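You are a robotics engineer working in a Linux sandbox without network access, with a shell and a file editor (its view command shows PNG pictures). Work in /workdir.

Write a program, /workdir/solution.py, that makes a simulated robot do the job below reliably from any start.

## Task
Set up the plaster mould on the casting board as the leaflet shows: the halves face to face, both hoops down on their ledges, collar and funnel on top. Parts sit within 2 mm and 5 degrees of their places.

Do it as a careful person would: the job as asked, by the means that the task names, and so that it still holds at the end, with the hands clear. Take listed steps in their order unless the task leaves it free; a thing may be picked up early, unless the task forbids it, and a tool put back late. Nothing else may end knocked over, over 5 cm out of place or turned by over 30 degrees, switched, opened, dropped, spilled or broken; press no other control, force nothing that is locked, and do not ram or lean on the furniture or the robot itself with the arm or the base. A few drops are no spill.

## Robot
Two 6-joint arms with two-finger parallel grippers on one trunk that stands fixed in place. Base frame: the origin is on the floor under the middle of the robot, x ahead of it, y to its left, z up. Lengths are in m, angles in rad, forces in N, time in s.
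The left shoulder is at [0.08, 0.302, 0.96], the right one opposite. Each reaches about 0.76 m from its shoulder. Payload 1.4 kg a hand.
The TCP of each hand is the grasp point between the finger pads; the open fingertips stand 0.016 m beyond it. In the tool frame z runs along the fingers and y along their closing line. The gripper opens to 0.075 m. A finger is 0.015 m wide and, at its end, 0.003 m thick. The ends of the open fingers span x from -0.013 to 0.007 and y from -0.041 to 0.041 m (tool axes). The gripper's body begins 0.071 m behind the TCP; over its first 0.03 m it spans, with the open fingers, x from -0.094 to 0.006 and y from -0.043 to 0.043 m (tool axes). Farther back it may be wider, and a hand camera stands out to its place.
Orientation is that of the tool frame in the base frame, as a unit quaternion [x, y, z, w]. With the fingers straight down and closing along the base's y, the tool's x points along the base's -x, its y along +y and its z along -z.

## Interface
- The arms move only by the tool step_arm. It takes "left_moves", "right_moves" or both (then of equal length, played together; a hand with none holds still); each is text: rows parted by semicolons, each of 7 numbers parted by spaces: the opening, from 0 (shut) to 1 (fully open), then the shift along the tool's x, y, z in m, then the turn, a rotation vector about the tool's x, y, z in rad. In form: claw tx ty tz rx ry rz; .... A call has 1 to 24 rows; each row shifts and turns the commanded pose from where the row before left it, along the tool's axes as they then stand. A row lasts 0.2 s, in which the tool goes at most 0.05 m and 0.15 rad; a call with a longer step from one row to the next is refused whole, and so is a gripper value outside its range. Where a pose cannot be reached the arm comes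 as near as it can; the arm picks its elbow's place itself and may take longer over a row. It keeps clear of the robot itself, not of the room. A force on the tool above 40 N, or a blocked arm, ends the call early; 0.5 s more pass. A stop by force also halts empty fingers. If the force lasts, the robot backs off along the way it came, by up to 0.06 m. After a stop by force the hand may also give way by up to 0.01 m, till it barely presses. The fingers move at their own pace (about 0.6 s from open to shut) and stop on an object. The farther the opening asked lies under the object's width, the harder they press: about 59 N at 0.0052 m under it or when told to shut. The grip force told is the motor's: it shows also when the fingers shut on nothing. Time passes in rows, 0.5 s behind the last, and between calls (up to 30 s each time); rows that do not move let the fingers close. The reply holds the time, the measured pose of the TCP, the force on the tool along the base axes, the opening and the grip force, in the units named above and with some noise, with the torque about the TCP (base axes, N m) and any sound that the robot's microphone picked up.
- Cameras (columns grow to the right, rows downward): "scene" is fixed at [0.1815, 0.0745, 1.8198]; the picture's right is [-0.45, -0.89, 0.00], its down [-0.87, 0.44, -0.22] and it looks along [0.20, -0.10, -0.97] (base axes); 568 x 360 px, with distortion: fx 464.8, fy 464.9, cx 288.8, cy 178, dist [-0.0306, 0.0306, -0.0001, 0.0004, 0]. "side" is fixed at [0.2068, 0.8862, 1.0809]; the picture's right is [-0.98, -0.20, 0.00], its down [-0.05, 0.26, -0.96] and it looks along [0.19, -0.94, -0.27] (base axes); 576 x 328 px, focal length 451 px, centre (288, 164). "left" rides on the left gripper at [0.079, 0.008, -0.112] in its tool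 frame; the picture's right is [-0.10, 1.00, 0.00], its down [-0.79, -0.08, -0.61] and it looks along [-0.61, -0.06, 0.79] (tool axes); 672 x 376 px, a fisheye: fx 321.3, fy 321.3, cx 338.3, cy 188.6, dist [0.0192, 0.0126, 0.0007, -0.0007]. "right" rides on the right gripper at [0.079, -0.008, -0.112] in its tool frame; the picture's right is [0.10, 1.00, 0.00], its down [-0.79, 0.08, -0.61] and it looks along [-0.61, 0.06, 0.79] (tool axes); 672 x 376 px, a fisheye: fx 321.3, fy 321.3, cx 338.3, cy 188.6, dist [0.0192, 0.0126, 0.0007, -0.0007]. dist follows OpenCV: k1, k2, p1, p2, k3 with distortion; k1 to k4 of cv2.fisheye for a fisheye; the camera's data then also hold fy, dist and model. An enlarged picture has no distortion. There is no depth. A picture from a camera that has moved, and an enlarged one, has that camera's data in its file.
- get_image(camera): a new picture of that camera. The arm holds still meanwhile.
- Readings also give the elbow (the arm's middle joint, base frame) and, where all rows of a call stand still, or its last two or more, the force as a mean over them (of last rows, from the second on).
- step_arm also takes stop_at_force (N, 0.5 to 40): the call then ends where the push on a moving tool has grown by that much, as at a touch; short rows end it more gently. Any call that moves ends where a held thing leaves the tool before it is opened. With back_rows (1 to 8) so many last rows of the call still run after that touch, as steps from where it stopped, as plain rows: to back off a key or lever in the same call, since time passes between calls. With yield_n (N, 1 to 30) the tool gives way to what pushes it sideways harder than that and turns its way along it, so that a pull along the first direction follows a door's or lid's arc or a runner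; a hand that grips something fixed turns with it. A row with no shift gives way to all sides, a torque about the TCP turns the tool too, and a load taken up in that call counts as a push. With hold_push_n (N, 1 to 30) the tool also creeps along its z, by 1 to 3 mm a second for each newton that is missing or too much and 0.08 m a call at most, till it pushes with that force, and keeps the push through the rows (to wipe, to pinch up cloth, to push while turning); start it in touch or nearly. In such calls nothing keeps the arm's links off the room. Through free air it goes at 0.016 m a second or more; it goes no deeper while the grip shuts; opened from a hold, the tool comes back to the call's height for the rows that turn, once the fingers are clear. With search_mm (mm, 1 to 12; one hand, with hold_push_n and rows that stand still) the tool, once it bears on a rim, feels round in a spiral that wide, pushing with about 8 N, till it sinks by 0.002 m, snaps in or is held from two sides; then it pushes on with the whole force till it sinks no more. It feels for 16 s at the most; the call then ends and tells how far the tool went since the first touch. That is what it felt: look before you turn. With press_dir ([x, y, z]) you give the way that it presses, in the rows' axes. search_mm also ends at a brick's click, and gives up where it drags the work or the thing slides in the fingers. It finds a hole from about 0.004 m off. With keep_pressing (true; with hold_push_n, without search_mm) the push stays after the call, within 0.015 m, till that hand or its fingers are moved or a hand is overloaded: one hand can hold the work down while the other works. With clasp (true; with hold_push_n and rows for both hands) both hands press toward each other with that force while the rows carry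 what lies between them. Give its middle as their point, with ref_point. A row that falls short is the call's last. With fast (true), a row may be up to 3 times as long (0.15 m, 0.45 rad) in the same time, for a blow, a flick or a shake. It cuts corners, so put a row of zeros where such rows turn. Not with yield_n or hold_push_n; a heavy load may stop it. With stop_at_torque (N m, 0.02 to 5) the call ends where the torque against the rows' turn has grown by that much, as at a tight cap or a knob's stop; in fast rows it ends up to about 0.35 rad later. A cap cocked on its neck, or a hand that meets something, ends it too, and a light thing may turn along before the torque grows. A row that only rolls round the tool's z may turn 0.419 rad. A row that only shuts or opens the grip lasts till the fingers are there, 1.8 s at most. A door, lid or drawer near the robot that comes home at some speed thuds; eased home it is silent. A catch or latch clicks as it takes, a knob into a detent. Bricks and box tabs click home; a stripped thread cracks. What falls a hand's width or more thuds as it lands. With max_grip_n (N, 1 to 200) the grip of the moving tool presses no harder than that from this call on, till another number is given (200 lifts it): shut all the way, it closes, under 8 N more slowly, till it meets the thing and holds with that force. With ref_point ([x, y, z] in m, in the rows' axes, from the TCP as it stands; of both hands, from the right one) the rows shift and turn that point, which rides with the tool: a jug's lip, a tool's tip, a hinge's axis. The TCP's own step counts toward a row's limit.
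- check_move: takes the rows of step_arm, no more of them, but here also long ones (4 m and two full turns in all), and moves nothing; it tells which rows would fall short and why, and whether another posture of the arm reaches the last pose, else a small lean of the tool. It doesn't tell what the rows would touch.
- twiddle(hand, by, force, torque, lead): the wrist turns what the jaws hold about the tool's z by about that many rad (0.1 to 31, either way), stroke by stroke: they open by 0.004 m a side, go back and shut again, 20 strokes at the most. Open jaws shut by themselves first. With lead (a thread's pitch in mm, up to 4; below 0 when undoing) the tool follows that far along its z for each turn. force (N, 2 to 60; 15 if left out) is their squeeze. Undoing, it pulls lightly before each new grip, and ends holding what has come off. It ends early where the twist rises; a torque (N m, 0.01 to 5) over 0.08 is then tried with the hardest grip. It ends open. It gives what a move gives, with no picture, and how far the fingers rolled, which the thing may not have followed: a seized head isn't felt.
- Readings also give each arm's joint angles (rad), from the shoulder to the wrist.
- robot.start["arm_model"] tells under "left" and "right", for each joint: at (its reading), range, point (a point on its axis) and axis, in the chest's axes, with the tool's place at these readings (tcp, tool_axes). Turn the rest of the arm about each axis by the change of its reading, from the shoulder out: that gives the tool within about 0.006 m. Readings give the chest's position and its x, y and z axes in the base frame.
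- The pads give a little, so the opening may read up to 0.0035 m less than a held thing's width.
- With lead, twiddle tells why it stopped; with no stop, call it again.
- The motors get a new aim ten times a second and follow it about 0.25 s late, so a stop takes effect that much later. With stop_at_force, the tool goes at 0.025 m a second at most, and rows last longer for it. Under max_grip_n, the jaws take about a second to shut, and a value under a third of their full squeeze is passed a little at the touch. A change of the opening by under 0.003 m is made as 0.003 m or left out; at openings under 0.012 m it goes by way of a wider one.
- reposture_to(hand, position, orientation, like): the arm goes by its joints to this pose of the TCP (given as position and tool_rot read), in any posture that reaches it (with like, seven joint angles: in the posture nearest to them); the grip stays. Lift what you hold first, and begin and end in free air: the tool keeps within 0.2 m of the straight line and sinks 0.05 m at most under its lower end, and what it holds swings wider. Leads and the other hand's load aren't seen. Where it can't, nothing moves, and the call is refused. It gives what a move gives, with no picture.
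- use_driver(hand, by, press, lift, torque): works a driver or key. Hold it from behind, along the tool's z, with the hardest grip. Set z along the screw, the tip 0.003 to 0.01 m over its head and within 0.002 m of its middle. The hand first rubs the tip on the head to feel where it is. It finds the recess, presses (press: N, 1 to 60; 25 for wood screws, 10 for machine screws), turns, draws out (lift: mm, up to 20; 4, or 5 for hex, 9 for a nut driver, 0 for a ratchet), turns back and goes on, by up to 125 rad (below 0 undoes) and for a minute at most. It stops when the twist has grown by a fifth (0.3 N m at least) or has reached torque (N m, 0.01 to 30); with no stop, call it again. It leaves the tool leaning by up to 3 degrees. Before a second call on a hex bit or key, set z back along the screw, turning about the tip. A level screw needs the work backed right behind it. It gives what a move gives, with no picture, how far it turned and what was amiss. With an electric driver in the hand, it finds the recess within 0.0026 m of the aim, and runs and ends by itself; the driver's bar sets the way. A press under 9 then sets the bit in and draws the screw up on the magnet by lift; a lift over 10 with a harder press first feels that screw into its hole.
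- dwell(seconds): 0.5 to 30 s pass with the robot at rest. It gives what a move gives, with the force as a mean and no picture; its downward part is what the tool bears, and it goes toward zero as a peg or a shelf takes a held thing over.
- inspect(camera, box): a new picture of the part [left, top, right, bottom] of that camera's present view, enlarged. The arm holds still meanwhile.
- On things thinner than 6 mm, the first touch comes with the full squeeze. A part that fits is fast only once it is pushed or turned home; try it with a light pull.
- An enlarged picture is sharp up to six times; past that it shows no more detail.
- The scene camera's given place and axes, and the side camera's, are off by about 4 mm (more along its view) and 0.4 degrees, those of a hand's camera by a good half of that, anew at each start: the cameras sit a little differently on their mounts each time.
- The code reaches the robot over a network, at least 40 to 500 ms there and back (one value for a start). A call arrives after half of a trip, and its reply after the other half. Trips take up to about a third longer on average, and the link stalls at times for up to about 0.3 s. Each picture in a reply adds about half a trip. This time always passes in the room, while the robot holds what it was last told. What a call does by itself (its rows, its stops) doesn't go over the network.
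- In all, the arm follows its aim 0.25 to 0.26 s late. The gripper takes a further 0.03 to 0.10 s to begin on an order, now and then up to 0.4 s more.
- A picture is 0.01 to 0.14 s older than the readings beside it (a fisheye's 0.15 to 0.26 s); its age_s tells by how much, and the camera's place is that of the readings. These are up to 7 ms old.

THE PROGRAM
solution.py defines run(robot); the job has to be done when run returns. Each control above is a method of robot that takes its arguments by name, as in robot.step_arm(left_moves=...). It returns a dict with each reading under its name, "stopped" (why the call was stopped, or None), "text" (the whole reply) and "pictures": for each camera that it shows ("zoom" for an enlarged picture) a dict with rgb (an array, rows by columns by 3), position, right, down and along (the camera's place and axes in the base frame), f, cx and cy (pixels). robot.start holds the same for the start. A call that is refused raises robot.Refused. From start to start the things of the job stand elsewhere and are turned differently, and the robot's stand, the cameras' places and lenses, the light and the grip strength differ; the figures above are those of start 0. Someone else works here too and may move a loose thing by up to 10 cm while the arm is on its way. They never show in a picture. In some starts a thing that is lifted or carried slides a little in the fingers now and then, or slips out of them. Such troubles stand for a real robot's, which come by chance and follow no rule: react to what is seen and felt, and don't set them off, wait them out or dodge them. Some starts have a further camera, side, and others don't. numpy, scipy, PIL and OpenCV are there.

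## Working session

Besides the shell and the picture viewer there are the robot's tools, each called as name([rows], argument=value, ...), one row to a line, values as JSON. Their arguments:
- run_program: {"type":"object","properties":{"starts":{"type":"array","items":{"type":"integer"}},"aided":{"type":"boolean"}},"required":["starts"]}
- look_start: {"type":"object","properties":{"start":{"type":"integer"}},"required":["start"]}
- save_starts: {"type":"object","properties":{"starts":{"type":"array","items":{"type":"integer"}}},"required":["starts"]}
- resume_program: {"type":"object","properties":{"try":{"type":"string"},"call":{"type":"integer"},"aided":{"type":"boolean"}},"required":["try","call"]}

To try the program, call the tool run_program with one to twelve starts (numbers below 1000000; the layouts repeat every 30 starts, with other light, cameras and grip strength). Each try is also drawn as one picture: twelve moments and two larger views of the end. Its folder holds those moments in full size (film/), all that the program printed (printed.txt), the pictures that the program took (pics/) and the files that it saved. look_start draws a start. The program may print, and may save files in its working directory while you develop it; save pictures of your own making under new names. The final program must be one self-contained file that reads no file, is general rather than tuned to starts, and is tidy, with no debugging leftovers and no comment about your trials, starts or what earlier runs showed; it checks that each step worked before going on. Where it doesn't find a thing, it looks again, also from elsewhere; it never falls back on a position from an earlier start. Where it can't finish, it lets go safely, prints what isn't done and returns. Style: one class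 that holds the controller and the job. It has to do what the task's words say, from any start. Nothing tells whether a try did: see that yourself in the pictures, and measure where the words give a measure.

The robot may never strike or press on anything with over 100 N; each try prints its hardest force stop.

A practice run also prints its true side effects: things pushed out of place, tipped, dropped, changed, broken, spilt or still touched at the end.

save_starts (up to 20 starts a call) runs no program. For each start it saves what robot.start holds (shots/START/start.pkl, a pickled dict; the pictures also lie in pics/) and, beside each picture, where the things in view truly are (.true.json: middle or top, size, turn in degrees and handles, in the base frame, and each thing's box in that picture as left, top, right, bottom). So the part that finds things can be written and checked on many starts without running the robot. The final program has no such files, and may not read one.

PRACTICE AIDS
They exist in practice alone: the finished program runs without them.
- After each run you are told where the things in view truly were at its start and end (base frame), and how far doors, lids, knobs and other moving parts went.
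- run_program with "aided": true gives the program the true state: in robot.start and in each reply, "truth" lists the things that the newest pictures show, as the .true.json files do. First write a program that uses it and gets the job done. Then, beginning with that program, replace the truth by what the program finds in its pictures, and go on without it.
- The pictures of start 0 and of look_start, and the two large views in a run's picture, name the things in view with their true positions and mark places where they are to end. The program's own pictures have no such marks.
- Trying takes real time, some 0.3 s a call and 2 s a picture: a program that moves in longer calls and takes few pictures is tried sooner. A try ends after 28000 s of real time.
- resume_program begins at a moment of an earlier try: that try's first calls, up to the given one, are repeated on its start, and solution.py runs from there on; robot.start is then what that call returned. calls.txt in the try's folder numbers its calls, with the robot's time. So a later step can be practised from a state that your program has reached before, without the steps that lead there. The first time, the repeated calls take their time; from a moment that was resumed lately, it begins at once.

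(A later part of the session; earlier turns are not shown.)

```bash
cd /workdir; ls; wc -l src/*; cat runs/040_start128/log.txt | cut -c1-220 | head -120
```

```text
armdata.pkl
build.py
cal
cal_arm.py
cal_arm2.py
cal_arm3.py
cal_ba.py
cal_fing.py
cal_fing2.py
cal_fit.py
cal_fit2.py
cal_geo.py
cal_get.py
dev.py
ed.py
exp
explib.py
kin.py
layouts.pkl
lg.sh
log.txt
mont.py
pics
replay.py
runs
shots
sm.sh
solution.py
src
start0
t_ext.py
t_ext2.py
t_ext3.py
t_fix.py
t_fun.py
t_funcal.py
t_fv.py
t_lag.py
t_lags.py
t_lying.py
t_plan.py
t_reg.py
t_show.py
t_survey.py
t_sv.py
t_tmp.py
t_tmp2.py
tmp.png
    78 src/a_base.py
    13 src/b_paints.py
   118 src/c2_search.py
   307 src/c_vision.py
    70 src/d_shapes.py
   175 src/e_arm.py
   163 src/f_kit.py
   265 src/g_motion.py
   321 src/h_sight.py
   173 src/i_plan.py
   238 src/j_job.py
   166 src/z_debug.py
  2087 total
[  38.2]   look#11 3.3s tool [12.44 -4.86  0.96 -0.46  3.98 -0.55] doubt 3.2 board:122/0.95 foot:152/0.96 blue:237/0.99 red:99/0.96 funnel:72/0.84
[  43.9]   look#12 2.6s tool [ 2.71  1.35  0.7   0.28 -0.24 -0.06] doubt 1.8 board:222/0.98 foot:155/0.98 half:79/0.94 blue:85/0.97 red:101/0.94 collar:31/0.91 funnel:79/0.80
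[  49.0]   look#13 1.6s tool [-0.03  0.11 -0.34  0.12 -0.03 -0.01] doubt 2.3 board:72/0.95 collar:66/0.96 funnel:91/0.76
[  62.2]   look#14 2.0s tool [ 7.   -2.33  5.51  0.6  -5.5  -1.39] doubt 3.6 board:81/0.79 half:29/0.89 collar:140/0.97
[  67.3]   look#15 2.2s tool [-3.02  1.62 -3.01 -0.14  0.39 -0.02] doubt 2.7 board:131/0.89 collar:107/0.97
[  72.4]   look#16 2.1s tool [-1.15 -0.01 -0.43 -0.03 -0.11 -0.06] doubt 3.0 board:78/0.89 collar:60/0.95
[  80.7] SURVEY 16 easel (array([0.64, 0.02]), -65) clutter [[0.41, 0.58], [0.9, 0.12]]
[  80.7]     board 0.511 0.059 94; holder 0.387 0.069 9; foot 0.391 0.271 109; half LOST; half 0.549 -0.150 -158; blue 0.498 0.329 106; red 0.611 0.253 91; collar 0.410 -0.154 -1; funnel 0.387 0.068 9
[  80.7] PLAN foot left cost 1.0 lean 12 width 58 grip [ 1.66 -0.   21.83] spot None 2.0s
[  89.9]   look#17 2.3s tool [ 1.64 -0.42 -1.2  -0.09  0.06 -0.04] doubt 1.4 board:100/0.90 foot:291/0.95 blue:265/0.99 funnel:20/0.87
[  92.0]   settle 7.9 -> 1.6 in 1 [-1.03  1.1   0.94  0.09 -0.14  0.13]
[  95.0]   look#18 1.9s tool [ 0.02 -0.18 -0.06  0.    0.01 -0.01] doubt 1.3 board:45/0.81 foot:291/0.94 blue:211/0.98
[  95.0]   settle 1.3 -> 1.3 in 0 [-0.9   0.33 -2.08  0.15  0.31 -0.02]
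[ 101.3]   lower 24->0 (-1.8 0.4 -0.7) (-0.1 0.2 -0.4) (-0.8 0.3 -1.0) (-1.0 0.3 -0.3) [ 0.09 -0.06 -0.01] j3 2.20
[ 102.5]   look#19 1.5s tool [-0.2   0.16 -0.23  0.01  0.07  0.03] doubt 1.3 foot:294/0.94 blue:137/0.98
[ 102.5]   settle 0.8 -> 0.8 in 0 [-0.82  0.11 -0.05  0.07 -0.13 -0.06]
[ 109.2]   look#20 3.3s tool [-0.05  0.08 -0.07 -0.    0.02  0.05] doubt 1.4 board:42/0.93 foot*:250/0.92 blue:213/0.99 slid [ 0.07 -0.09 -0.03  0.02 -0.05  0.17]
[ 109.2]  picked width 57.7 force 31.2 in-hand off [-0.27 -0.09 -0.73  0.02 -0.05  0.17]
[ 117.7]   adopt funnel [0.387, 0.069] 8 tilt 0 rest [0. 0. 1.]
[ 117.7]   adopt board [0.512, 0.059] 94 tilt 0 rest [0. 0. 1.]
[ 117.7]   adopt collar [0.41, -0.155] -2 tilt 0 rest [0. 0. 1.]
[ 117.7]   adopt blue [0.498, 0.329] 107 tilt 0 rest [0. 0. 1.]
[ 117.7]   adopt red [0.613, 0.254] 91 tilt 0 rest [0. 0. 1.]
[ 117.7]   adopt half [0.55, -0.152] -158 tilt 0 rest [0. 0. 1.]
[ 170.5]   look#30 1.9s tool [ 0.22 -0.23 -0.09 -0.04 -0.08 -0.17] doubt 2.9 board:82/0.93 foot*:250/0.92 half:140/0.94 collar:134/0.98 funnel:21/0.83
[ 177.1]   look#31 1.5s tool [-0.27  0.21  0.19 -0.05 -0.03 -0.06] doubt 2.4 board:128/0.89 foot*:250/0.92 half:115/0.95 collar:138/0.97 funnel:63/0.80
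[ 182.7]   look#32 1.4s tool [-0.37  0.29 -0.1  -0.02  0.01 -0.  ] doubt 2.9 board:34/0.86 foot*:250/0.92 funnel:58/0.72
[ 191.8] SURVEY 32 easel (array([0.65, 0.  ]), -60) clutter [[0.88, 0.14], [0.41, 0.59]]
[ 191.8]     board 0.511 0.059 94; holder 0.387 0.069 8; foot 0.257 0.507 -128; half LOST; half 0.549 -0.151 -158; blue 0.498 0.329 107; red 0.612 0.254 91; collar 0.410 -0.154 -1; funnel 0.388 0.068 8
[ 191.8]  PLACE foot 0
[ 201.3]   look#33 2.5s tool [ 1.17  0.56  2.59 -0.15 -0.25  0.01] doubt 0.4 board:241/0.97 foot*:252/0.92 half:77/0.95 collar:24/0.78 funnel:62/0.86 slid [ 0.07 -0.   -0.1   0.01  0.04 -0.  ]
[ 203.3]   settle 2.3 -> 1.5 in 1 [ 0.65 -1.26  0.1  -0.12 -0.24  0.45]
[ 208.8]   lower 32->10 (2.2 -2.3 2.7) (0.6 -0.9 0.2) (-1.0 0.2 -1.3) (-0.5 -0.6 1.1) [-0.16  0.08 -0.05] j3 1.13
[ 210.0]   look#34 2.0s tool [ 0.1  -0.12 -0.17 -0.02  0.   -0.01] doubt 0.4 board:259/0.96 foot*:251/0.92 half:31/0.86 funnel:27/0.87 slid [ 0.01 -0.    0.   -0.   -0.01 -0.01]
[ 213.0]   lower 10->2 (-0.9 0.1 -0.4) (-1.4 1.3 -2.4) [0.07 0.22 0.07] j3 1.13
[ 214.3]   look#35 1.8s tool [-0.02  0.07  0.09 -0.01  0.01  0.01] doubt 0.4 board:260/0.96 foot*:249/0.92 half:25/0.89 slid [-0.    0.   -0.   -0.   -0.01 -0.  ]
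[ 218.3]   settle 1.9 -> 1.4 in 3 [-1.03  0.36 -2.26 -0.1   0.02 -0.04]
[ 219.5]   look#36 2.2s tool [ 0.08 -0.18  0.25 -0.05 -0.01 -0.01] doubt 0.3 board:263/0.96 foot*:247/0.92 half:24/0.89 slid [-0.01 -0.    0.01  0.   -0.01  0.  ]
[ 223.6]   settle 1.7 -> 1.3 in 3 [-0.78  0.65 -1.9  -0.14 -0.24 -0.08]
[ 227.1]   released at [-0.71 -0.73  3.4   0.23 -0.15  0.08]
[ 228.3]   look#37 2.0s tool [-0.27  0.02 -0.35  0.    0.01  0.  ] doubt 0.4 board:352/0.97 foot:267/0.93 half:76/0.95 collar:52/0.89 funnel:58/0.82
[ 228.3]   likeliest foot merit 246 guess [1]
[ 228.3]   seat check 288/0.92 [-0.18 -0.45  0.    0.    0.   -0.09]
[ 228.3]  SEATED foot
[ 237.4]   adopt funnel [0.387, 0.069] 9 tilt 0 rest [0. 0. 1.]
[ 237.4]   adopt board [0.511, 0.059] 94 tilt 0 rest [0. 0. 1.]
[ 237.4]   adopt collar [0.41, -0.155] -2 tilt 0 rest [0. 0. 1.]
[ 237.4]   adopt blue [0.498, 0.329] 107 tilt 0 rest [0. 0. 1.]
[ 237.4]   adopt red [0.613, 0.254] 91 tilt 0 rest [0. 0. 1.]
[ 237.4]   adopt half [0.55, -0.152] -158 tilt 0 rest [0. 0. 1.]
[ 290.0]   look#47 1.0s tool [-0.17  0.27 -0.15  0.04  0.03  0.05] doubt 2.0 board:86/0.93 foot:19/0.86 blue:275/0.99 red:60/0.94
[ 290.0]   adopt half [0.708, 0.274] -88 tilt 0 rest [ 0.   1.  -0.1]
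[ 296.8] SURVEY 47 easel (array([0.65, 0.  ]), -60) clutter [[0.88, 0.14], [0.41, 0.59]]
[ 296.8]     board 0.511 0.059 94; holder 0.387 0.069 9; foot 0.512 0.059 94; half 0.751 0.276 -88; half 0.550 -0.152 -158; blue 0.498 0.328 106; red 0.612 0.253 90; collar 0.410 -0.155 -2; funnel 0.387 0.069 9
[ 296.8] PLAN half right cost 5.6 lean 48 width 46 grip [ 7.95 -0.   71.35] spot None 1.2s
[ 307.2]   look#48 1.0s tool [-0.48 -0.49  1.49  0.02 -0.17 -0.04] doubt 2.4 board:62/0.62 half:234/0.95
[ 307.2]   settle 2.5 -> 2.5 in 0 [-0.45  1.77 -4.05 -0.21  0.63  0.29]
[ 311.0]   look#49 1.0s tool [-1.62 -0.57  0.78  0.01 -0.09 -0.01] doubt 2.0 board:63/0.68 half:321/0.94
[ 311.0]   settle 1.4 -> 1.4 in 0 [ 0.26 -1.23 -1.74  0.07 -0.05 -0.02]
[ 317.2]   lower 24->0 (0.4 -1.5 -1.2) (0.6 -1.1 -0.3) (0.0 -1.0 0.6) (-0.8 -0.6 -1.0) [-0.03  0.13 -0.04] j3 1.89
[ 318.4]   look#50 1.0s tool [-0.63 -0.68  0.42 -0.01 -0.05 -0.06] doubt 1.8 board:61/0.62 half:320/0.92
[ 318.4]   settle 0.9 -> 0.9 in 0 [-0.75  0.   -1.34 -0.03  0.22  0.05]
[ 325.3]   look#51 1.3s tool [ 0.12 -0.06  0.08  0.03 -0.02 -0.06] doubt 1.7 board:67/0.64 half*:281/0.91 slid [ 0.17  0.28  0.22 -0.05  0.11  0.18]
[ 325.3]  picked width 45.8 force 29.9 in-hand off [ 1.86  0.28  0.46 -0.05  0.51  0.18]
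[ 325.3]  PLACE half 1
[ 332.0]   look#52 1.6s tool [ 0.33 -0.55 -0.9  -0.12 -0.13 -0.1 ] doubt 1.2 board:94/0.93 foot:54/0.90 half*:284/0.89 funnel:62/0.89 slid [ 0.2   0.   -0.18 -0.04  0.18 -0.  ]
[ 336.3]   settle 7.2 -> 0.9 in 3 [-0.3   0.86  0.15  0.13  0.21  0.08]
[ 343.1]   lower 40->10 (1.9 2.0 3.3) (-0.6 0.5 -1.6) (0.3 -0.3 -0.9) (-0.8 -0.7 -0.7) (0.3 -0.2 -0.5) [ 0.08 -0.23 -0.04] j3 0.82
[ 344.3]   look#53 1.4s tool [ 0.58  0.02  0.17 -0.06 -0.18 -0.08] doubt 0.8 board:167/0.94 foot:79/0.92 half*:289/0.86 funnel:58/0.85 slid [ 0.02 -0.01 -0.08 -0.05  0.07 -0.04]
[ 347.4]   lower 10->2 (-0.1 -0.7 1.5) (0.2 -0.4 0.0) [ 0.06 -0.15 -0.06] j3 0.85
[ 348.7]   look#54 1.4s tool [-0.12  0.18  0.46  0.   -0.01  0.  ] doubt 0.8 board:211/0.79 foot:42/0.72 half*:276/0.85 funnel:57/0.85 slid [-0.09 -0.    0.07 -0.02 -0.02 -0.02]
[ 352.7]   settle 0.9 -> 0.9 in 3 [ 0.29 -0.69 -1.14  0.08 -0.26  0.08]
[ 353.9]   look#55 1.3s tool [-0.09 -0.07 -0.21 -0.03  0.02 -0.  ] doubt 0.7 board:206/0.78 foot:46/0.63 half*:280/0.86 funnel:55/0.88 slid [ 0.   -0.   -0.01 -0.01  0.01 -0.01]
[ 358.6]   released at [-0.52 -0.4   2.42 -0.28 -0.09 -0.06]
[ 359.8]   look#56 1.1s tool [-0.16 -0.67 -0.54 -0.07  0.1  -0.08] doubt 1.0 board:121/0.94 half:330/0.91 funnel:60/0.90
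[ 359.8]   likeliest half merit 278 guess [0]
[ 359.8]   seat check 328/0.91 [-0.26 -0.03  0.    0.    0.    0.34]
[ 359.8]  SEATED half
[ 359.8] TROUBLE no arm can bring the half to its seat 
[ 359.8]   ^^^ widths [0.0745, 0.0679] tool [[0.256, 0.506, 1.072], [0.514, 0.028, 0.898]]
[ 365.2] TROUBLE no arm can bring the half to its seat 
[ 365.2]   ^^^ widths [0.0745, 0.0679] tool [[0.256, 0.506, 1.072], [0.514, 0.029, 0.964]]
[ 368.4] TROUBLE no arm can bring the half to its seat 
[ 368.4]   ^^^ widths [0.0745, 0.0679] tool [[0.256, 0.506, 1.072], [0.515, 0.03, 0.971]]
[ 371.4] TROUBLE no arm can bring the half to its seat 
[ 371.4]   ^^^ widths [0.0745, 0.0679] tool [[0.256, 0.506, 1.072], [0.516, 0.031, 0.979]]
[ 374.5] TROUBLE no arm can bring the half to its seat 
[ 374.5]   ^^^ widths [0.0745, 0.0679] tool [[0.256, 0.506, 1.072], [0.513, 0.03, 0.98]]
[ 377.5] TROUBLE no arm can bring the half to its seat 
[ 377.5]   ^^^ widths [0.0745, 0.0679] tool [[0.256, 0.506, 1.072], [0.514, 0.031, 0.985]]
[ 380.6] TROUBLE no arm can bring the half to its seat 
[ 380.6]   ^^^ widths [0.0745, 0.0679] tool [[0.256, 0.506, 1.072], [0.515, 0.032, 0.998]]
[ 383.7] TROUBLE no arm can bring the half to its seat 
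[ 383.7]   ^^^ widths [0.0745, 0.0679] tool [[0.256, 0.506, 1.072], [0.515, 0.032, 0.995]]
[ 386.9] TROUBLE no arm can bring the half to its seat 
[ 386.9]   ^^^ widths [0.0745, 0.0679] tool [[0.256, 0.506, 1.072], [0.513, 0.031, 1.007]]
[ 390.0] TROUBLE no arm can bring the half to its seat 
[ 390.0]   ^^^ widths [0.0745, 0.0679] tool [[0.256, 0.506, 1.073], [0.513, 0.032, 1.019]]
[ 393.1] TROUBLE no arm can bring the half to its seat 
[ 393.1]   ^^^ widths [0.0745, 0.0679] tool [[0.256, 0.506, 1.073], [0.513, 0.032, 1.027]]
[ 396.2] TROUBLE no arm can bring the half to its seat 
[ 396.2]   ^^^ widths [0.0745, 0.0679] tool [[0.256, 0.506, 1.073], [0.513, 0.032, 1.031]]
[ 399.6] TROUBLE no arm can bring the half to its seat 
[ 399.6]   ^^^ widths [0.0745, 0.0679] tool [[0.256, 0.506, 1.073], [0.514, 0.032, 1.038]]
[ 402.8] TROUBLE no arm can bring the half to its seat 
[ 402.8]   ^^^ widths [0.0745, 0.0679] tool [[0.256, 0.506, 1.073], [0.51, 0.03, 1.037]]
[ 405.9] TROUBLE no arm can bring the half to its seat 
[ 405.9]   ^^^ widths [0.0745, 0.0679] tool [[0.256, 0.506, 1.073], [0.51, 0.031, 1.043]]
[ 409.1] TROUBLE no arm can bring the half to its seat 
[ 409.1]   ^^^ widths [0.0745, 0.0679] tool [[0.256, 0.506, 1.073], [0.509, 0.03, 1.046]]
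[ 412.1] TROUBLE no arm can bring the half to its seat 
[ 412.1]   ^^^ widths [0.0745, 0.0679] tool [[0.256, 0.506, 1.073], [0.509, 0.03, 1.05]]
[ 415.2] TROUBLE no arm can bring the half to its seat 
[ 415.2]   ^^^ widths [0.0745, 0.0679] tool [[0.256, 0.506, 1.073], [0.509, 0.03, 1.05]]
[ 418.2] TROUBLE no arm can bring the half to its seat 
[ 418.2]   ^^^ widths [0.0745, 0.0679] tool [[0.256, 0.506, 1.073], [0.508, 0.03, 1.05]]
[ 421.3] TROUBLE no arm can bring the half to its seat 
[ 421.3]   ^^^ widths [0.0745, 0.0679] tool [[0.256, 0.506, 1.073], [0.507, 0.029, 1.06]]
[ 424.4] TROUBLE no arm can bring the half to its seat 
[ 424.4]   ^^^ widths [0.0745, 0.0679] tool [[0.256, 0.506, 1.073], [0.507, 0.03, 1.067]]
```

```bash
cd /workdir; cat src/i_plan.py src/j_job.py
```

```text
    # ------------------------------------------------------------ planning

    def placed(self, kind):
        return [thing.pose for thing in self.things if thing.placed and thing.kind == kind]

    def seats(self, kind):
        """The free poses in which a part may sit on what is set up so far, drawn halfway to the board's middle."""
        if kind == "foot":
            support = self.board.pose
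        elif kind in ("half", "funnel"):
            support, = self.placed("foot" if kind == "half" else "collar")
        else:
            first, second = self.placed("half")
            support = nudged(first, gap(first, second @ pose(axes=turn(2, np.pi))) / 2)
        support = shifted(support, (self.board.pose - support)[:3, 3] * [0.5, 0.5, 0])
        seats = support @ pose(axes=turn(2, ROUND if kind == "funnel" else (0, np.pi))) @ pose(KIT[kind].seat)
        taken = self.placed(kind)
        return np.array([seat for seat in seats if all(size(gap(seat, other)[:3]) > 20 * MM for other in taken)])

    def grip_costs(self, arm, thing):
        """What each grip on a part costs in itself; more where this arm has failed with one like it."""
        grips = KIT[thing.kind].grips
        apart = [np.linalg.norm((grips.holding - holding)[:, :3] * [0.04, 0.04, 0.04, 1], axis=(1, 2))
                 for hand, holding in thing.failures if hand == arm.hand]
        return grips.cost + sum(2 * np.exp(-(distances / 0.025) ** 2) for distances in apart)

    def present_grips(self, arm, turns):
        """The grip as it now is, for each of some turns of the held part about its own origin."""
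        grips = joined(*[some(arm.grip, None)] * len(turns))
        grips.holding = turns @ inverse(arm.thing.in_hand)
        return grips

    def reach_costs(self, arm, tools, lift=HOVER * UP):
        """How awkward it is to hold the tool at these poses and above them; infinite where it can't be done."""
        low, high = self.joints_for(arm, tools), self.joints_for(arm, shifted(tools, lift))
        margin = np.minimum(self.margin(arm, low), self.margin(arm, high)) - min(2 * self.doubt(arm), 0.03)
        lean = np.arctan2(-tools[..., 2, 0], -tools[..., 2, 2])
        stretch = 1 / np.maximum(np.sin(low[..., 2] - 0.24), 0.1) ** 2 - 1
        slant = ((lean - 10 * DEG) / (30 * DEG)) ** 2 + (tools[..., 2, 1] / 0.25) ** 2
        costs = (0.07 / np.maximum(margin, 0.03)) ** 2 + slant + 0.4 * stretch
        return np.where(margin > (0.0 if arm.thing else 0.03), costs, np.inf)

    def with_crowding(self, costs, arm, thing, tools, grips, lift=HOVER * UP, beside=(), most=400):
        """Adds to the lowest costs (a column a grip) that of what crowds the hand on its way down to these poses."""
        chosen = np.unravel_index(np.argsort(costs, axis=None)[:min(np.isfinite(costs).sum(), most)], costs.shape)
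        out, grips, bodies = np.full(costs.shape, np.inf), some(grips, chosen[-1]), self.surroundings(thing) + [TRUNK]
        if len(chosen[0]):
            lifts = np.broadcast_to(lift, (*costs.shape, 3))[chosen]
            sweep = pose(np.linspace(0, lifts, 4, axis=1)) @ tools[chosen][:, None]
            opened, shut = (carry(sweep, hand_points(width)[:, None]) for width in (grips.opening, grips.width))
            near = [body for body in bodies if among(body, self.stack() + [self.holder])] + list(beside) + [TABLE_LEVEL]
            tight = np.minimum(*(clearance(points, HAND.radii, near, 5 * MM).min(1) for points in (opened, shut)))
            loose = clearance(opened, HAND.radii, [body for body in bodies if not among(body, near)], 25 * MM).min(1)
            crowding = (8 * MM / np.maximum(loose, 2 * MM)) ** 2 + (1.5 * MM / np.maximum(tight, MM)) ** 2
            slack = 1.5 * MM * bool(arm.thing)
            clear = (tight > 1.5 * MM - slack) & (loose > 3 * MM - slack)
            out[chosen] = np.where(clear, costs[chosen] + crowding, np.inf)
        return out

    def hold_costs(self, arm, thing, tools, grips, extra, lift=HOVER * UP, **options):
        return self.with_crowding(extra + self.reach_costs(arm, tools, lift), arm, thing, tools, grips, lift, **options)

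    def seat_costs(self, arm, thing, grips, extra):
        """For each seat of a part and each grip, the cost of setting it there.

        A first half must leave room for the second, and had better not stand between the second and the camera.
        """
        kit, seats = KIT[thing.kind], self.seats(thing.kind)

        def costs_at(seats, arm, grips, extra, second, **options):
            lifts = seats[..., None, :3, :3] @ way_in(kit.rise, second)
            hidden = second * (grips.holding[:, 0, 0] < -0.3)
            extra = np.where(grips.twist > 0, np.inf, extra + 2 * hidden)
            return self.hold_costs(arm, thing, seats[..., None, :, :] @ grips.holding, grips, extra, lifts, **options)

        costs = costs_at(seats, arm, grips, extra, bool(self.placed(thing.kind)))
        for i, seat in enumerate(seats if thing.kind == "half" and len(seats) == 2 else ()):
            first = [Record(shape=thing.shape, pose=seat)]
            later = [costs_at(seats[1 - i], either, kit.grips, kit.grips.cost, True, beside=first, most=100)
                     for either in self.arms]
            costs[i] += min(30, np.min(later))
        return costs

    def free_spots(self, thing, rest):
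        """Poses on the table with room all round for a part that rests in this way."""
        places = np.mgrid[0.2:0.6:0.025, -0.45:0.55:0.025, TABLE:TABLE + 1].reshape(3, -1).T
        on_top = clearance((places[:, None] + circle(0, 0, 0.06, -0.01, 8))[..., None, :], 0, [self.table]).max(1) < 0
        spots = pose(places[on_top, None], turn(2, yaws_of(thing.kind, rest, 15 * DEG))).reshape(-1, 4, 4) @ rest
        outline = thing.shape.points[carry(rest, thing.shape.points)[:, 2] < 22 * MM][::12]
        return spots[clearance(carry(spots, outline), 0, self.surroundings(thing)) > 22 * MM]

    def takes(self, thing):
        """For each arm, the grips on a part and what it costs to take it with each."""
        grips = KIT[thing.kind].grips
        return [(arm, grips, self.hold_costs(arm, thing, thing.pose @ grips.taking, grips, self.grip_costs(arm, thing)))
                for arm in self.arms]

    def best_spots(self, thing, spots, stages):
        """Plans for a few of these spots at which some way (arm, grips, tool poses, costs) of each stage works."""
        def rough(arm, held, frames, costs):
            usable = np.argsort(costs)[:min(np.isfinite(costs).sum(), 1000)]
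            hand = carry(spots[0] @ frames[usable], hand_points(held.opening[usable]))
            usable = usable[(hand[..., 2] - HAND.radii).min(-1) > TABLE]
            usable = usable[::len(usable) // 40 + 1]
            return (self.reach_costs(arm, spots[:, None] @ frames[usable]) + costs[usable]).min(1, initial=np.inf)

        def exact(spot, ways):
            options = [(arm, held, self.hold_costs(arm, thing, spot @ frames, held, costs, most=100))
                       for arm, held, frames, costs in ways]
            arm, held, costs = min(options, key=lambda option: option[2].min())
            return Record(arm=arm, thing=thing, grip=some(held, costs.argmin()), cost=costs.min(), spot=spot)

        way = 4 * np.linalg.norm(spots[:, :3, 3] - thing.pose[:3, 3], axis=1) + 3 * (1 - spots[:, 2, 2])
        totals = way + sum(np.min([rough(*option) for option in ways], axis=0) for ways in stages)
        plans = []
        for i in np.argsort(totals)[:min(np.isfinite(totals).sum(), 300):3]:
            legs = [exact(spots[i], ways) for ways in stages]
            legs[0].cost = RELAY_COST + way[i] + sum(leg.cost for leg in legs)
            plans += legs[:int(np.isfinite(legs[0].cost))]
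            if len(plans) == 5:
                break
        return plans

    def plan_relay(self, thing, takes, onward=True):
        """A place on the table to leave a part, if so wanted such that it can go on to its seat.

        It is left upright or as it last lay; the funnel can only lie. takes lists the ways to get it there: an arm,
        grips and what each grip has cost so far.
        """
        grips, rests, plans = KIT[thing.kind].grips, KIT[thing.kind].rests, []
        stages = [[(arm, held, held.holding, costs) for arm, held, costs in takes]]
        if onward:
            seatings = [self.seat_costs(arm, thing, grips, self.grip_costs(arm, thing)).min(0) for arm in self.arms]
            stages.append([(arm, grips, grips.taking, costs) for arm, costs in zip(self.arms, seatings)])
        for rest in rests[1:] if thing.kind == "funnel" else rests[:1] + [thing.rest] * bool(tilt(thing.rest)):
            spots = self.free_spots(thing, rest)
            plans += self.best_spots(thing, spots, stages) if len(spots) else []
        return min(plans, key=lambda plan: plan.cost, default=None)

    def with_halves(self):
        """The job as it will stand with both halves on the foot."""
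        later = copy(self)
        later.things = self.things + [Record(kind="half", shape=SHAPES["half"], pose=seat, arm=None, mounted=True,
                                             placed=True) for seat in self.seats("half")]
        return later

    def plan_clearing(self):
        """While the halves aren't on yet, a way to move a flat part to which they would bar the way."""
        if self.placed("foot") and not self.placed("half"):
            ahead = self.with_halves()
            for thing in (thing for thing in self.standing() if thing.kind in AFTER_HALVES):
                now, later = (min(costs.min() for _, _, costs in job.takes(thing)) for job in (self, ahead))
                if later > now + RELAY_COST and (plan := ahead.plan_relay(thing, self.takes(thing))):
                    return plan
        return None

    def plan_pick(self, kind):
        """Which part of a kind to take, with which arm and how: straight to its seat, or else by way of the table."""
        grips, plans = KIT[kind].grips, []
        things = [t for t in self.things if t.kind == kind and not t.placed and t.pose is not None]
        things = [t for t in things if t.mounted] or things
        for thing, arm in product(things, self.arms):
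            tools = thing.pose @ grips.taking
            costs = self.grip_costs(arm, thing) + self.reach_costs(arm, tools)
            costs = self.with_crowding(self.seat_costs(arm, thing, grips, costs).min(0), arm, thing, tools, grips)
            plans.append(Record(arm=arm, thing=thing, grip=some(grips, costs.argmin()), cost=costs.min(), spot=None))
        for thing in things if min(plan.cost for plan in plans) > 1.5 * RELAY_COST else ():
            plans += filter(None, [self.plan_relay(thing, self.takes(thing))])
        best = min(plans, key=lambda plan: plan.cost)
        if not np.isfinite(best.cost):
            raise RuntimeError(f"no arm can bring the {kind} to its seat")
        return best

    # ------------------------------------------------------------ the job

    def approach(self, arm, target, subject):
        """Goes to a pose that depends on what is seen; while the arm is little known, it looks from farther back."""
        centres, radii = self.spheres(arm)
        for _ in range(3):
            goal = hover = self.joints_for(arm, target())
            needed, bodies = min(2.5 * self.doubt(arm), 60 * MM), self.obstacles(arm)
            for back in (0.03, 0.06, 0.09, 0.12):
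                if needed < 8 * MM or clearance(carry(self.tool(arm, hover), centres), radii, bodies, 0.1) > needed:
                    break
                hover = displaced(arm.hand, goal, -back * forward(arm.hand, goal)[:3, 2])
            if self.margin(arm, goal) < 0:
                raise RuntimeError(f"the {arm.hand} arm can't reach the {subject.kind}")
            self.travel(arm, hover)
            self.sight(arm, subject)
            if hover is goal:
                break

    def lower(self, arm, above, start, end, free=True):
        """Goes down in short steps, each aimed anew; False if the tool strays or something holds it up."""
        for height in np.linspace(start, end, int((start - end) / (7 * MM)) + 2)[1:]:
            self.glide(arm, above(height), 3.5 * MM, free)
            off = self.offset(arm, above(height))
            if off[2] < -(11 if free else 6) * MM or free and size(off[:2]) > 6 * MM:
                return False
        return True

    def pick(self, arm, thing, grip):
        self.park(self.other(arm))
        arm.opening, arm.target, arm.grip = grip.opening, thing, grip
        lift = max(KIT[thing.kind].rise * thing.mounted, 32 * MM + KIT[thing.kind].rest)

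        def above(height):
            return shifted(thing.pose @ grip.taking, height * UP)

        self.approach(arm, lambda: above(HOVER), thing)
        self.settle(arm, above(HOVER), 5 * MM, 1)
        self.glide(arm, above(24 * MM))
        self.sight(arm, thing)
        self.settle(arm, above(24 * MM), 2.5 * MM, 2)
        down = self.lower(arm, above, 24 * MM, MM / 2)
        self.sight(arm, thing)
        if down:
            self.settle(arm, above(MM / 2), 1.2 * MM, free=False)
        if self.miss(arm, above(0)) > 4 * MM:
            raise RuntimeError(f"the fingers didn't get down round the {thing.kind}")
        self.work_jaws(arm, 0.0)
        if not self.holds(arm):
            self.lose(thing)
            raise RuntimeError(f"the fingers didn't close on the {thing.kind}")
        self.note_holder(thing)
        thing.arm, thing.mounted, arm.thing = arm, False, thing
        in_hand = between_pads(inverse(self.tool(arm)) @ thing.pose, grip.holding)
        spread = in_pads(MM, DEG) + in_air(0.5 * MM, 0.8 * DEG) + in_air(0.005, 0.25) * grip.twist
        self.put(thing, self.tool(arm) @ in_hand, spread)
        self.rise(arm, lift, 6 * MM)
        self.look(arm)

    def let_go(self, arm, rise):
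        """Opens the fingers and draws the hand up, clear of the part."""
        thing = arm.thing
        thing.arm = arm.thing = None
        self.put(thing, thing.pose, in_air(1.5 * MM, 1.5 * DEG))
        self.work_jaws(arm, arm.grip.opening)
        self.rise(arm, rise)

    def set_down(self, arm, plan):
        thing, ready = arm.thing, 4 * MM
        release = plan.spot @ plan.grip.holding @ thing.in_hand

        def above(height):
            return shifted(release, height * UP) @ inverse(thing.in_hand)

        self.travel(arm, self.joints_for(arm, above(30 * MM)))
        self.look(arm)
        self.lower(arm, above, 30 * MM, ready)
        self.settle(arm, above(ready), 1.5 * MM)
        if not self.lower(arm, above, ready, -2.5 * MM, free=False) and self.offset(arm, above(0))[2] < -5 * MM:
            raise RuntimeError(f"the {thing.kind} couldn't be set down")
        self.let_go(arm, HOVER)
        thing.relayed = False
        if tilt(plan.spot) > DEG:
            self.fallen.add(thing.kind)
        else:
            thing.rest = np.eye(4)
        landed = shifted(plan.spot, (thing.pose - release)[:3, 3] * [1, 1, 0])
        self.put(thing, landed, on_table(2 * MM, 3 * DEG) + self.leeway(thing) / 3)
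        self.sight(arm, thing)

    def check_seat(self, thing, arms=()):
        """Looks whether a part on the stack has gone home: from where these arms are, then from elsewhere."""
        def nearest_seat():
            return min(self.seats(thing.kind), key=lambda seat: size(gap(seat, thing.pose) * MISS_WEIGHTS))

        seat, released = nearest_seat(), thing.pose
        self.loosen(self.stack(), on_table(0.7 * MM, 0.5 * DEG))
        viewers = chain(arms, self.look_round(carry(seat, thing.shape.middle[None])[0]))
        if not any(self.shows_on_mould(arm, thing, seat, released) for arm in viewers):
            self.lose(thing)
            raise RuntimeError(f"the {thing.kind} doesn't show on the mould")
        seat = nearest_seat()
        off = gap(np.eye(4), inverse(seat) @ thing.pose)
        if size(off[:2]) > min(1.4 + 0.3 * thing.alarms, 2) * MM or abs(off[2]) > 1.8 * MM or size(off[3:5]) > 3 * DEG:
            thing.alarms += 1
            raise RuntimeError(f"the {thing.kind} didn't go home")
        self.put(thing, levelled(thing.pose, seat[2, 3]), on_table(0.3 * MM, 0.3 * DEG))
        thing.placed = True

    def seek_on_mould(self, thing):
        """A part that isn't on the table may lie on the stack."""
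        for seat in () if thing is self.board else self.seats(thing.kind)[:1 + (thing.kind == "half")]:
            thing.pose, thing.mounted = seat, True
            if self.attempt(self.check_seat, thing) or thing.pose is not None:
                return
        raise RuntimeError(f"the {thing.kind} can't be found")

    def place(self, arm, index):
        """Lines the held part up over a seat, lowers it home and lets go; a second half comes in from the side."""
        thing, kit = arm.thing, KIT[arm.thing.kind]
        second, ready = bool(self.placed(thing.kind)), kit.entry + 4 * MM

        def above(height):
            return self.seats(thing.kind)[index] @ pose(way_in(height, second)) @ inverse(thing.in_hand)

        def line_up(height, within, looks):
            for _ in range(looks):
                self.sight(arm, self.board)
                if not within < self.miss(arm, above(height)) < 5 * MM + height / 2:
                    break
                self.settle(arm, above(height), 0.7 * within)

        self.approach(arm, lambda: above(kit.rise), self.board)
        self.settle(arm, above(kit.rise), 2 * MM)
        if self.lower(arm, above, kit.rise, ready):
            line_up(ready, MM, 3)
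        if self.miss(arm, above(ready)) > 4 * MM:
            raise RuntimeError(f"the {thing.kind} couldn't be lined up")
        down = self.lower(arm, above, ready, 1.5 * MM, False)
        self.loosen(self.stack(), on_table(0.7 * MM, 0.5 * DEG))
        if down:
            line_up(1.5 * MM, 0.8 * MM, 2)
        off = self.offset(arm, above(0))
        if size(off[:2]) > 2.5 * MM or off[2] < -4.5 * MM or size(off[3:5]) > 4 * DEG:
            raise RuntimeError(f"the {thing.kind} caught on its way down")
        thing.mounted = True
        self.let_go(arm, max(kit.rise, 35 * MM))
        self.check_seat(thing, [arm])

    def deliver(self, arm, due):
        """Takes the held part to its seat, or else to a place on the table from which it can be taken anew."""
        thing = arm.thing
        failed = sum(holding is arm.grip.holding for _, holding in thing.failures)
        if thing.kind == due and not thing.relayed and failed < 3:
            costs = self.seat_costs(arm, thing, self.present_grips(arm, np.eye(4)[None]), 0.0)[:, 0]
            if np.isfinite(costs.min()):
                return self.place(arm, int(costs.argmin()))
        releases = KIT[thing.kind].releases
        takes, plan = [(arm, self.present_grips(arm, releases), np.zeros(len(releases)))], None
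        if thing.kind == due:
            plan = self.plan_relay(thing, takes)
        elif thing.kind in AFTER_HALVES and due == "half":
            plan = self.with_halves().plan_relay(thing, takes)
        plan = plan or self.plan_relay(thing, takes, onward=False)
        if not plan:
            raise RuntimeError(f"there is no room to set the {thing.kind} down")
        self.set_down(arm, plan)

    def undone(self):
        return [kind for i, kind in enumerate(STEPS) if len(self.placed(kind)) <= STEPS[:i].count(kind)]

    def advance(self):
        """Does the next thing that is due."""
        if not self.surveys or self.lost():
            self.survey()
        due = self.undone()[0]
        missing = [thing for thing in self.lost() if thing.kind in ("board", due)]
        for arm in self.arms:
            if arm.thing:
                return self.deliver(arm, None if missing else due)
        if missing:
            return self.seek_on_mould(missing[0])
        plan = self.plan_clearing() or self.plan_pick(due)
        plan.thing.relayed = plan.spot is not None
        self.pick(plan.arm, plan.thing, plan.grip)

    def draw_back(self):
        """Frees each hand from wherever a step broke off, and looks how what it still holds now sits in it."""
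        for arm in self.arms:
            thing = arm.thing
            if thing and not self.holds(arm):
                thing.arm = arm.thing = None
                self.fallen.add(thing.kind)
                self.lose(thing)
            if arm.target and not arm.parked:
                arm.target.failures.append((arm.hand, arm.grip.holding))
                if not arm.thing:
                    self.work_jaws(arm, arm.grip.opening)
                self.rise(arm, np.clip(TABLE + 0.2 - self.tool(arm)[2, 3], 5 * MM, 60 * MM))
            if arm.thing and not arm.parked:
                self.loosen([arm.thing], in_pads(3 * MM, 4 * DEG))
                self.look(arm)

    def abandon(self, arm):
        """Lowers the held part on the spot until something bears it, and lets go."""
        start, drop = self.tool(arm), carry(arm.thing.pose, arm.thing.shape.corners)[:, 2].min() - TABLE
        self.attempt(self.lower, arm, lambda height: shifted(start, (height - drop) * UP), drop, -2 * MM, False)
        self.let_go(arm, HOVER)

    def attempt(self, step, *arguments):
        try:
            step(*arguments)
        except (RuntimeError, ValueError, self.robot.Refused) as trouble:
            print(f"Trouble: {trouble}.")
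            return False
        return True

    def run(self):
        setbacks = 0
        for _ in range(MOST_MOVES):
            if not self.undone() or setbacks > MOST_SETBACKS:
                break
            if not self.attempt(self.advance):
                setbacks += 1 + 2 * bool(self.lost())
                self.attempt(self.draw_back)
        for arm in self.arms:
            for _ in range(3):
                if arm.thing and not self.attempt(self.deliver, arm, None):
                    self.attempt(self.draw_back)
            if arm.thing:
                self.attempt(self.abandon, arm)
            self.attempt(self.park, arm)
        print("Not set up: " + ", ".join(self.undone()) + "." if self.undone() else "The mould is set up.")


def run(robot):
    MouldJob(robot).run()
```

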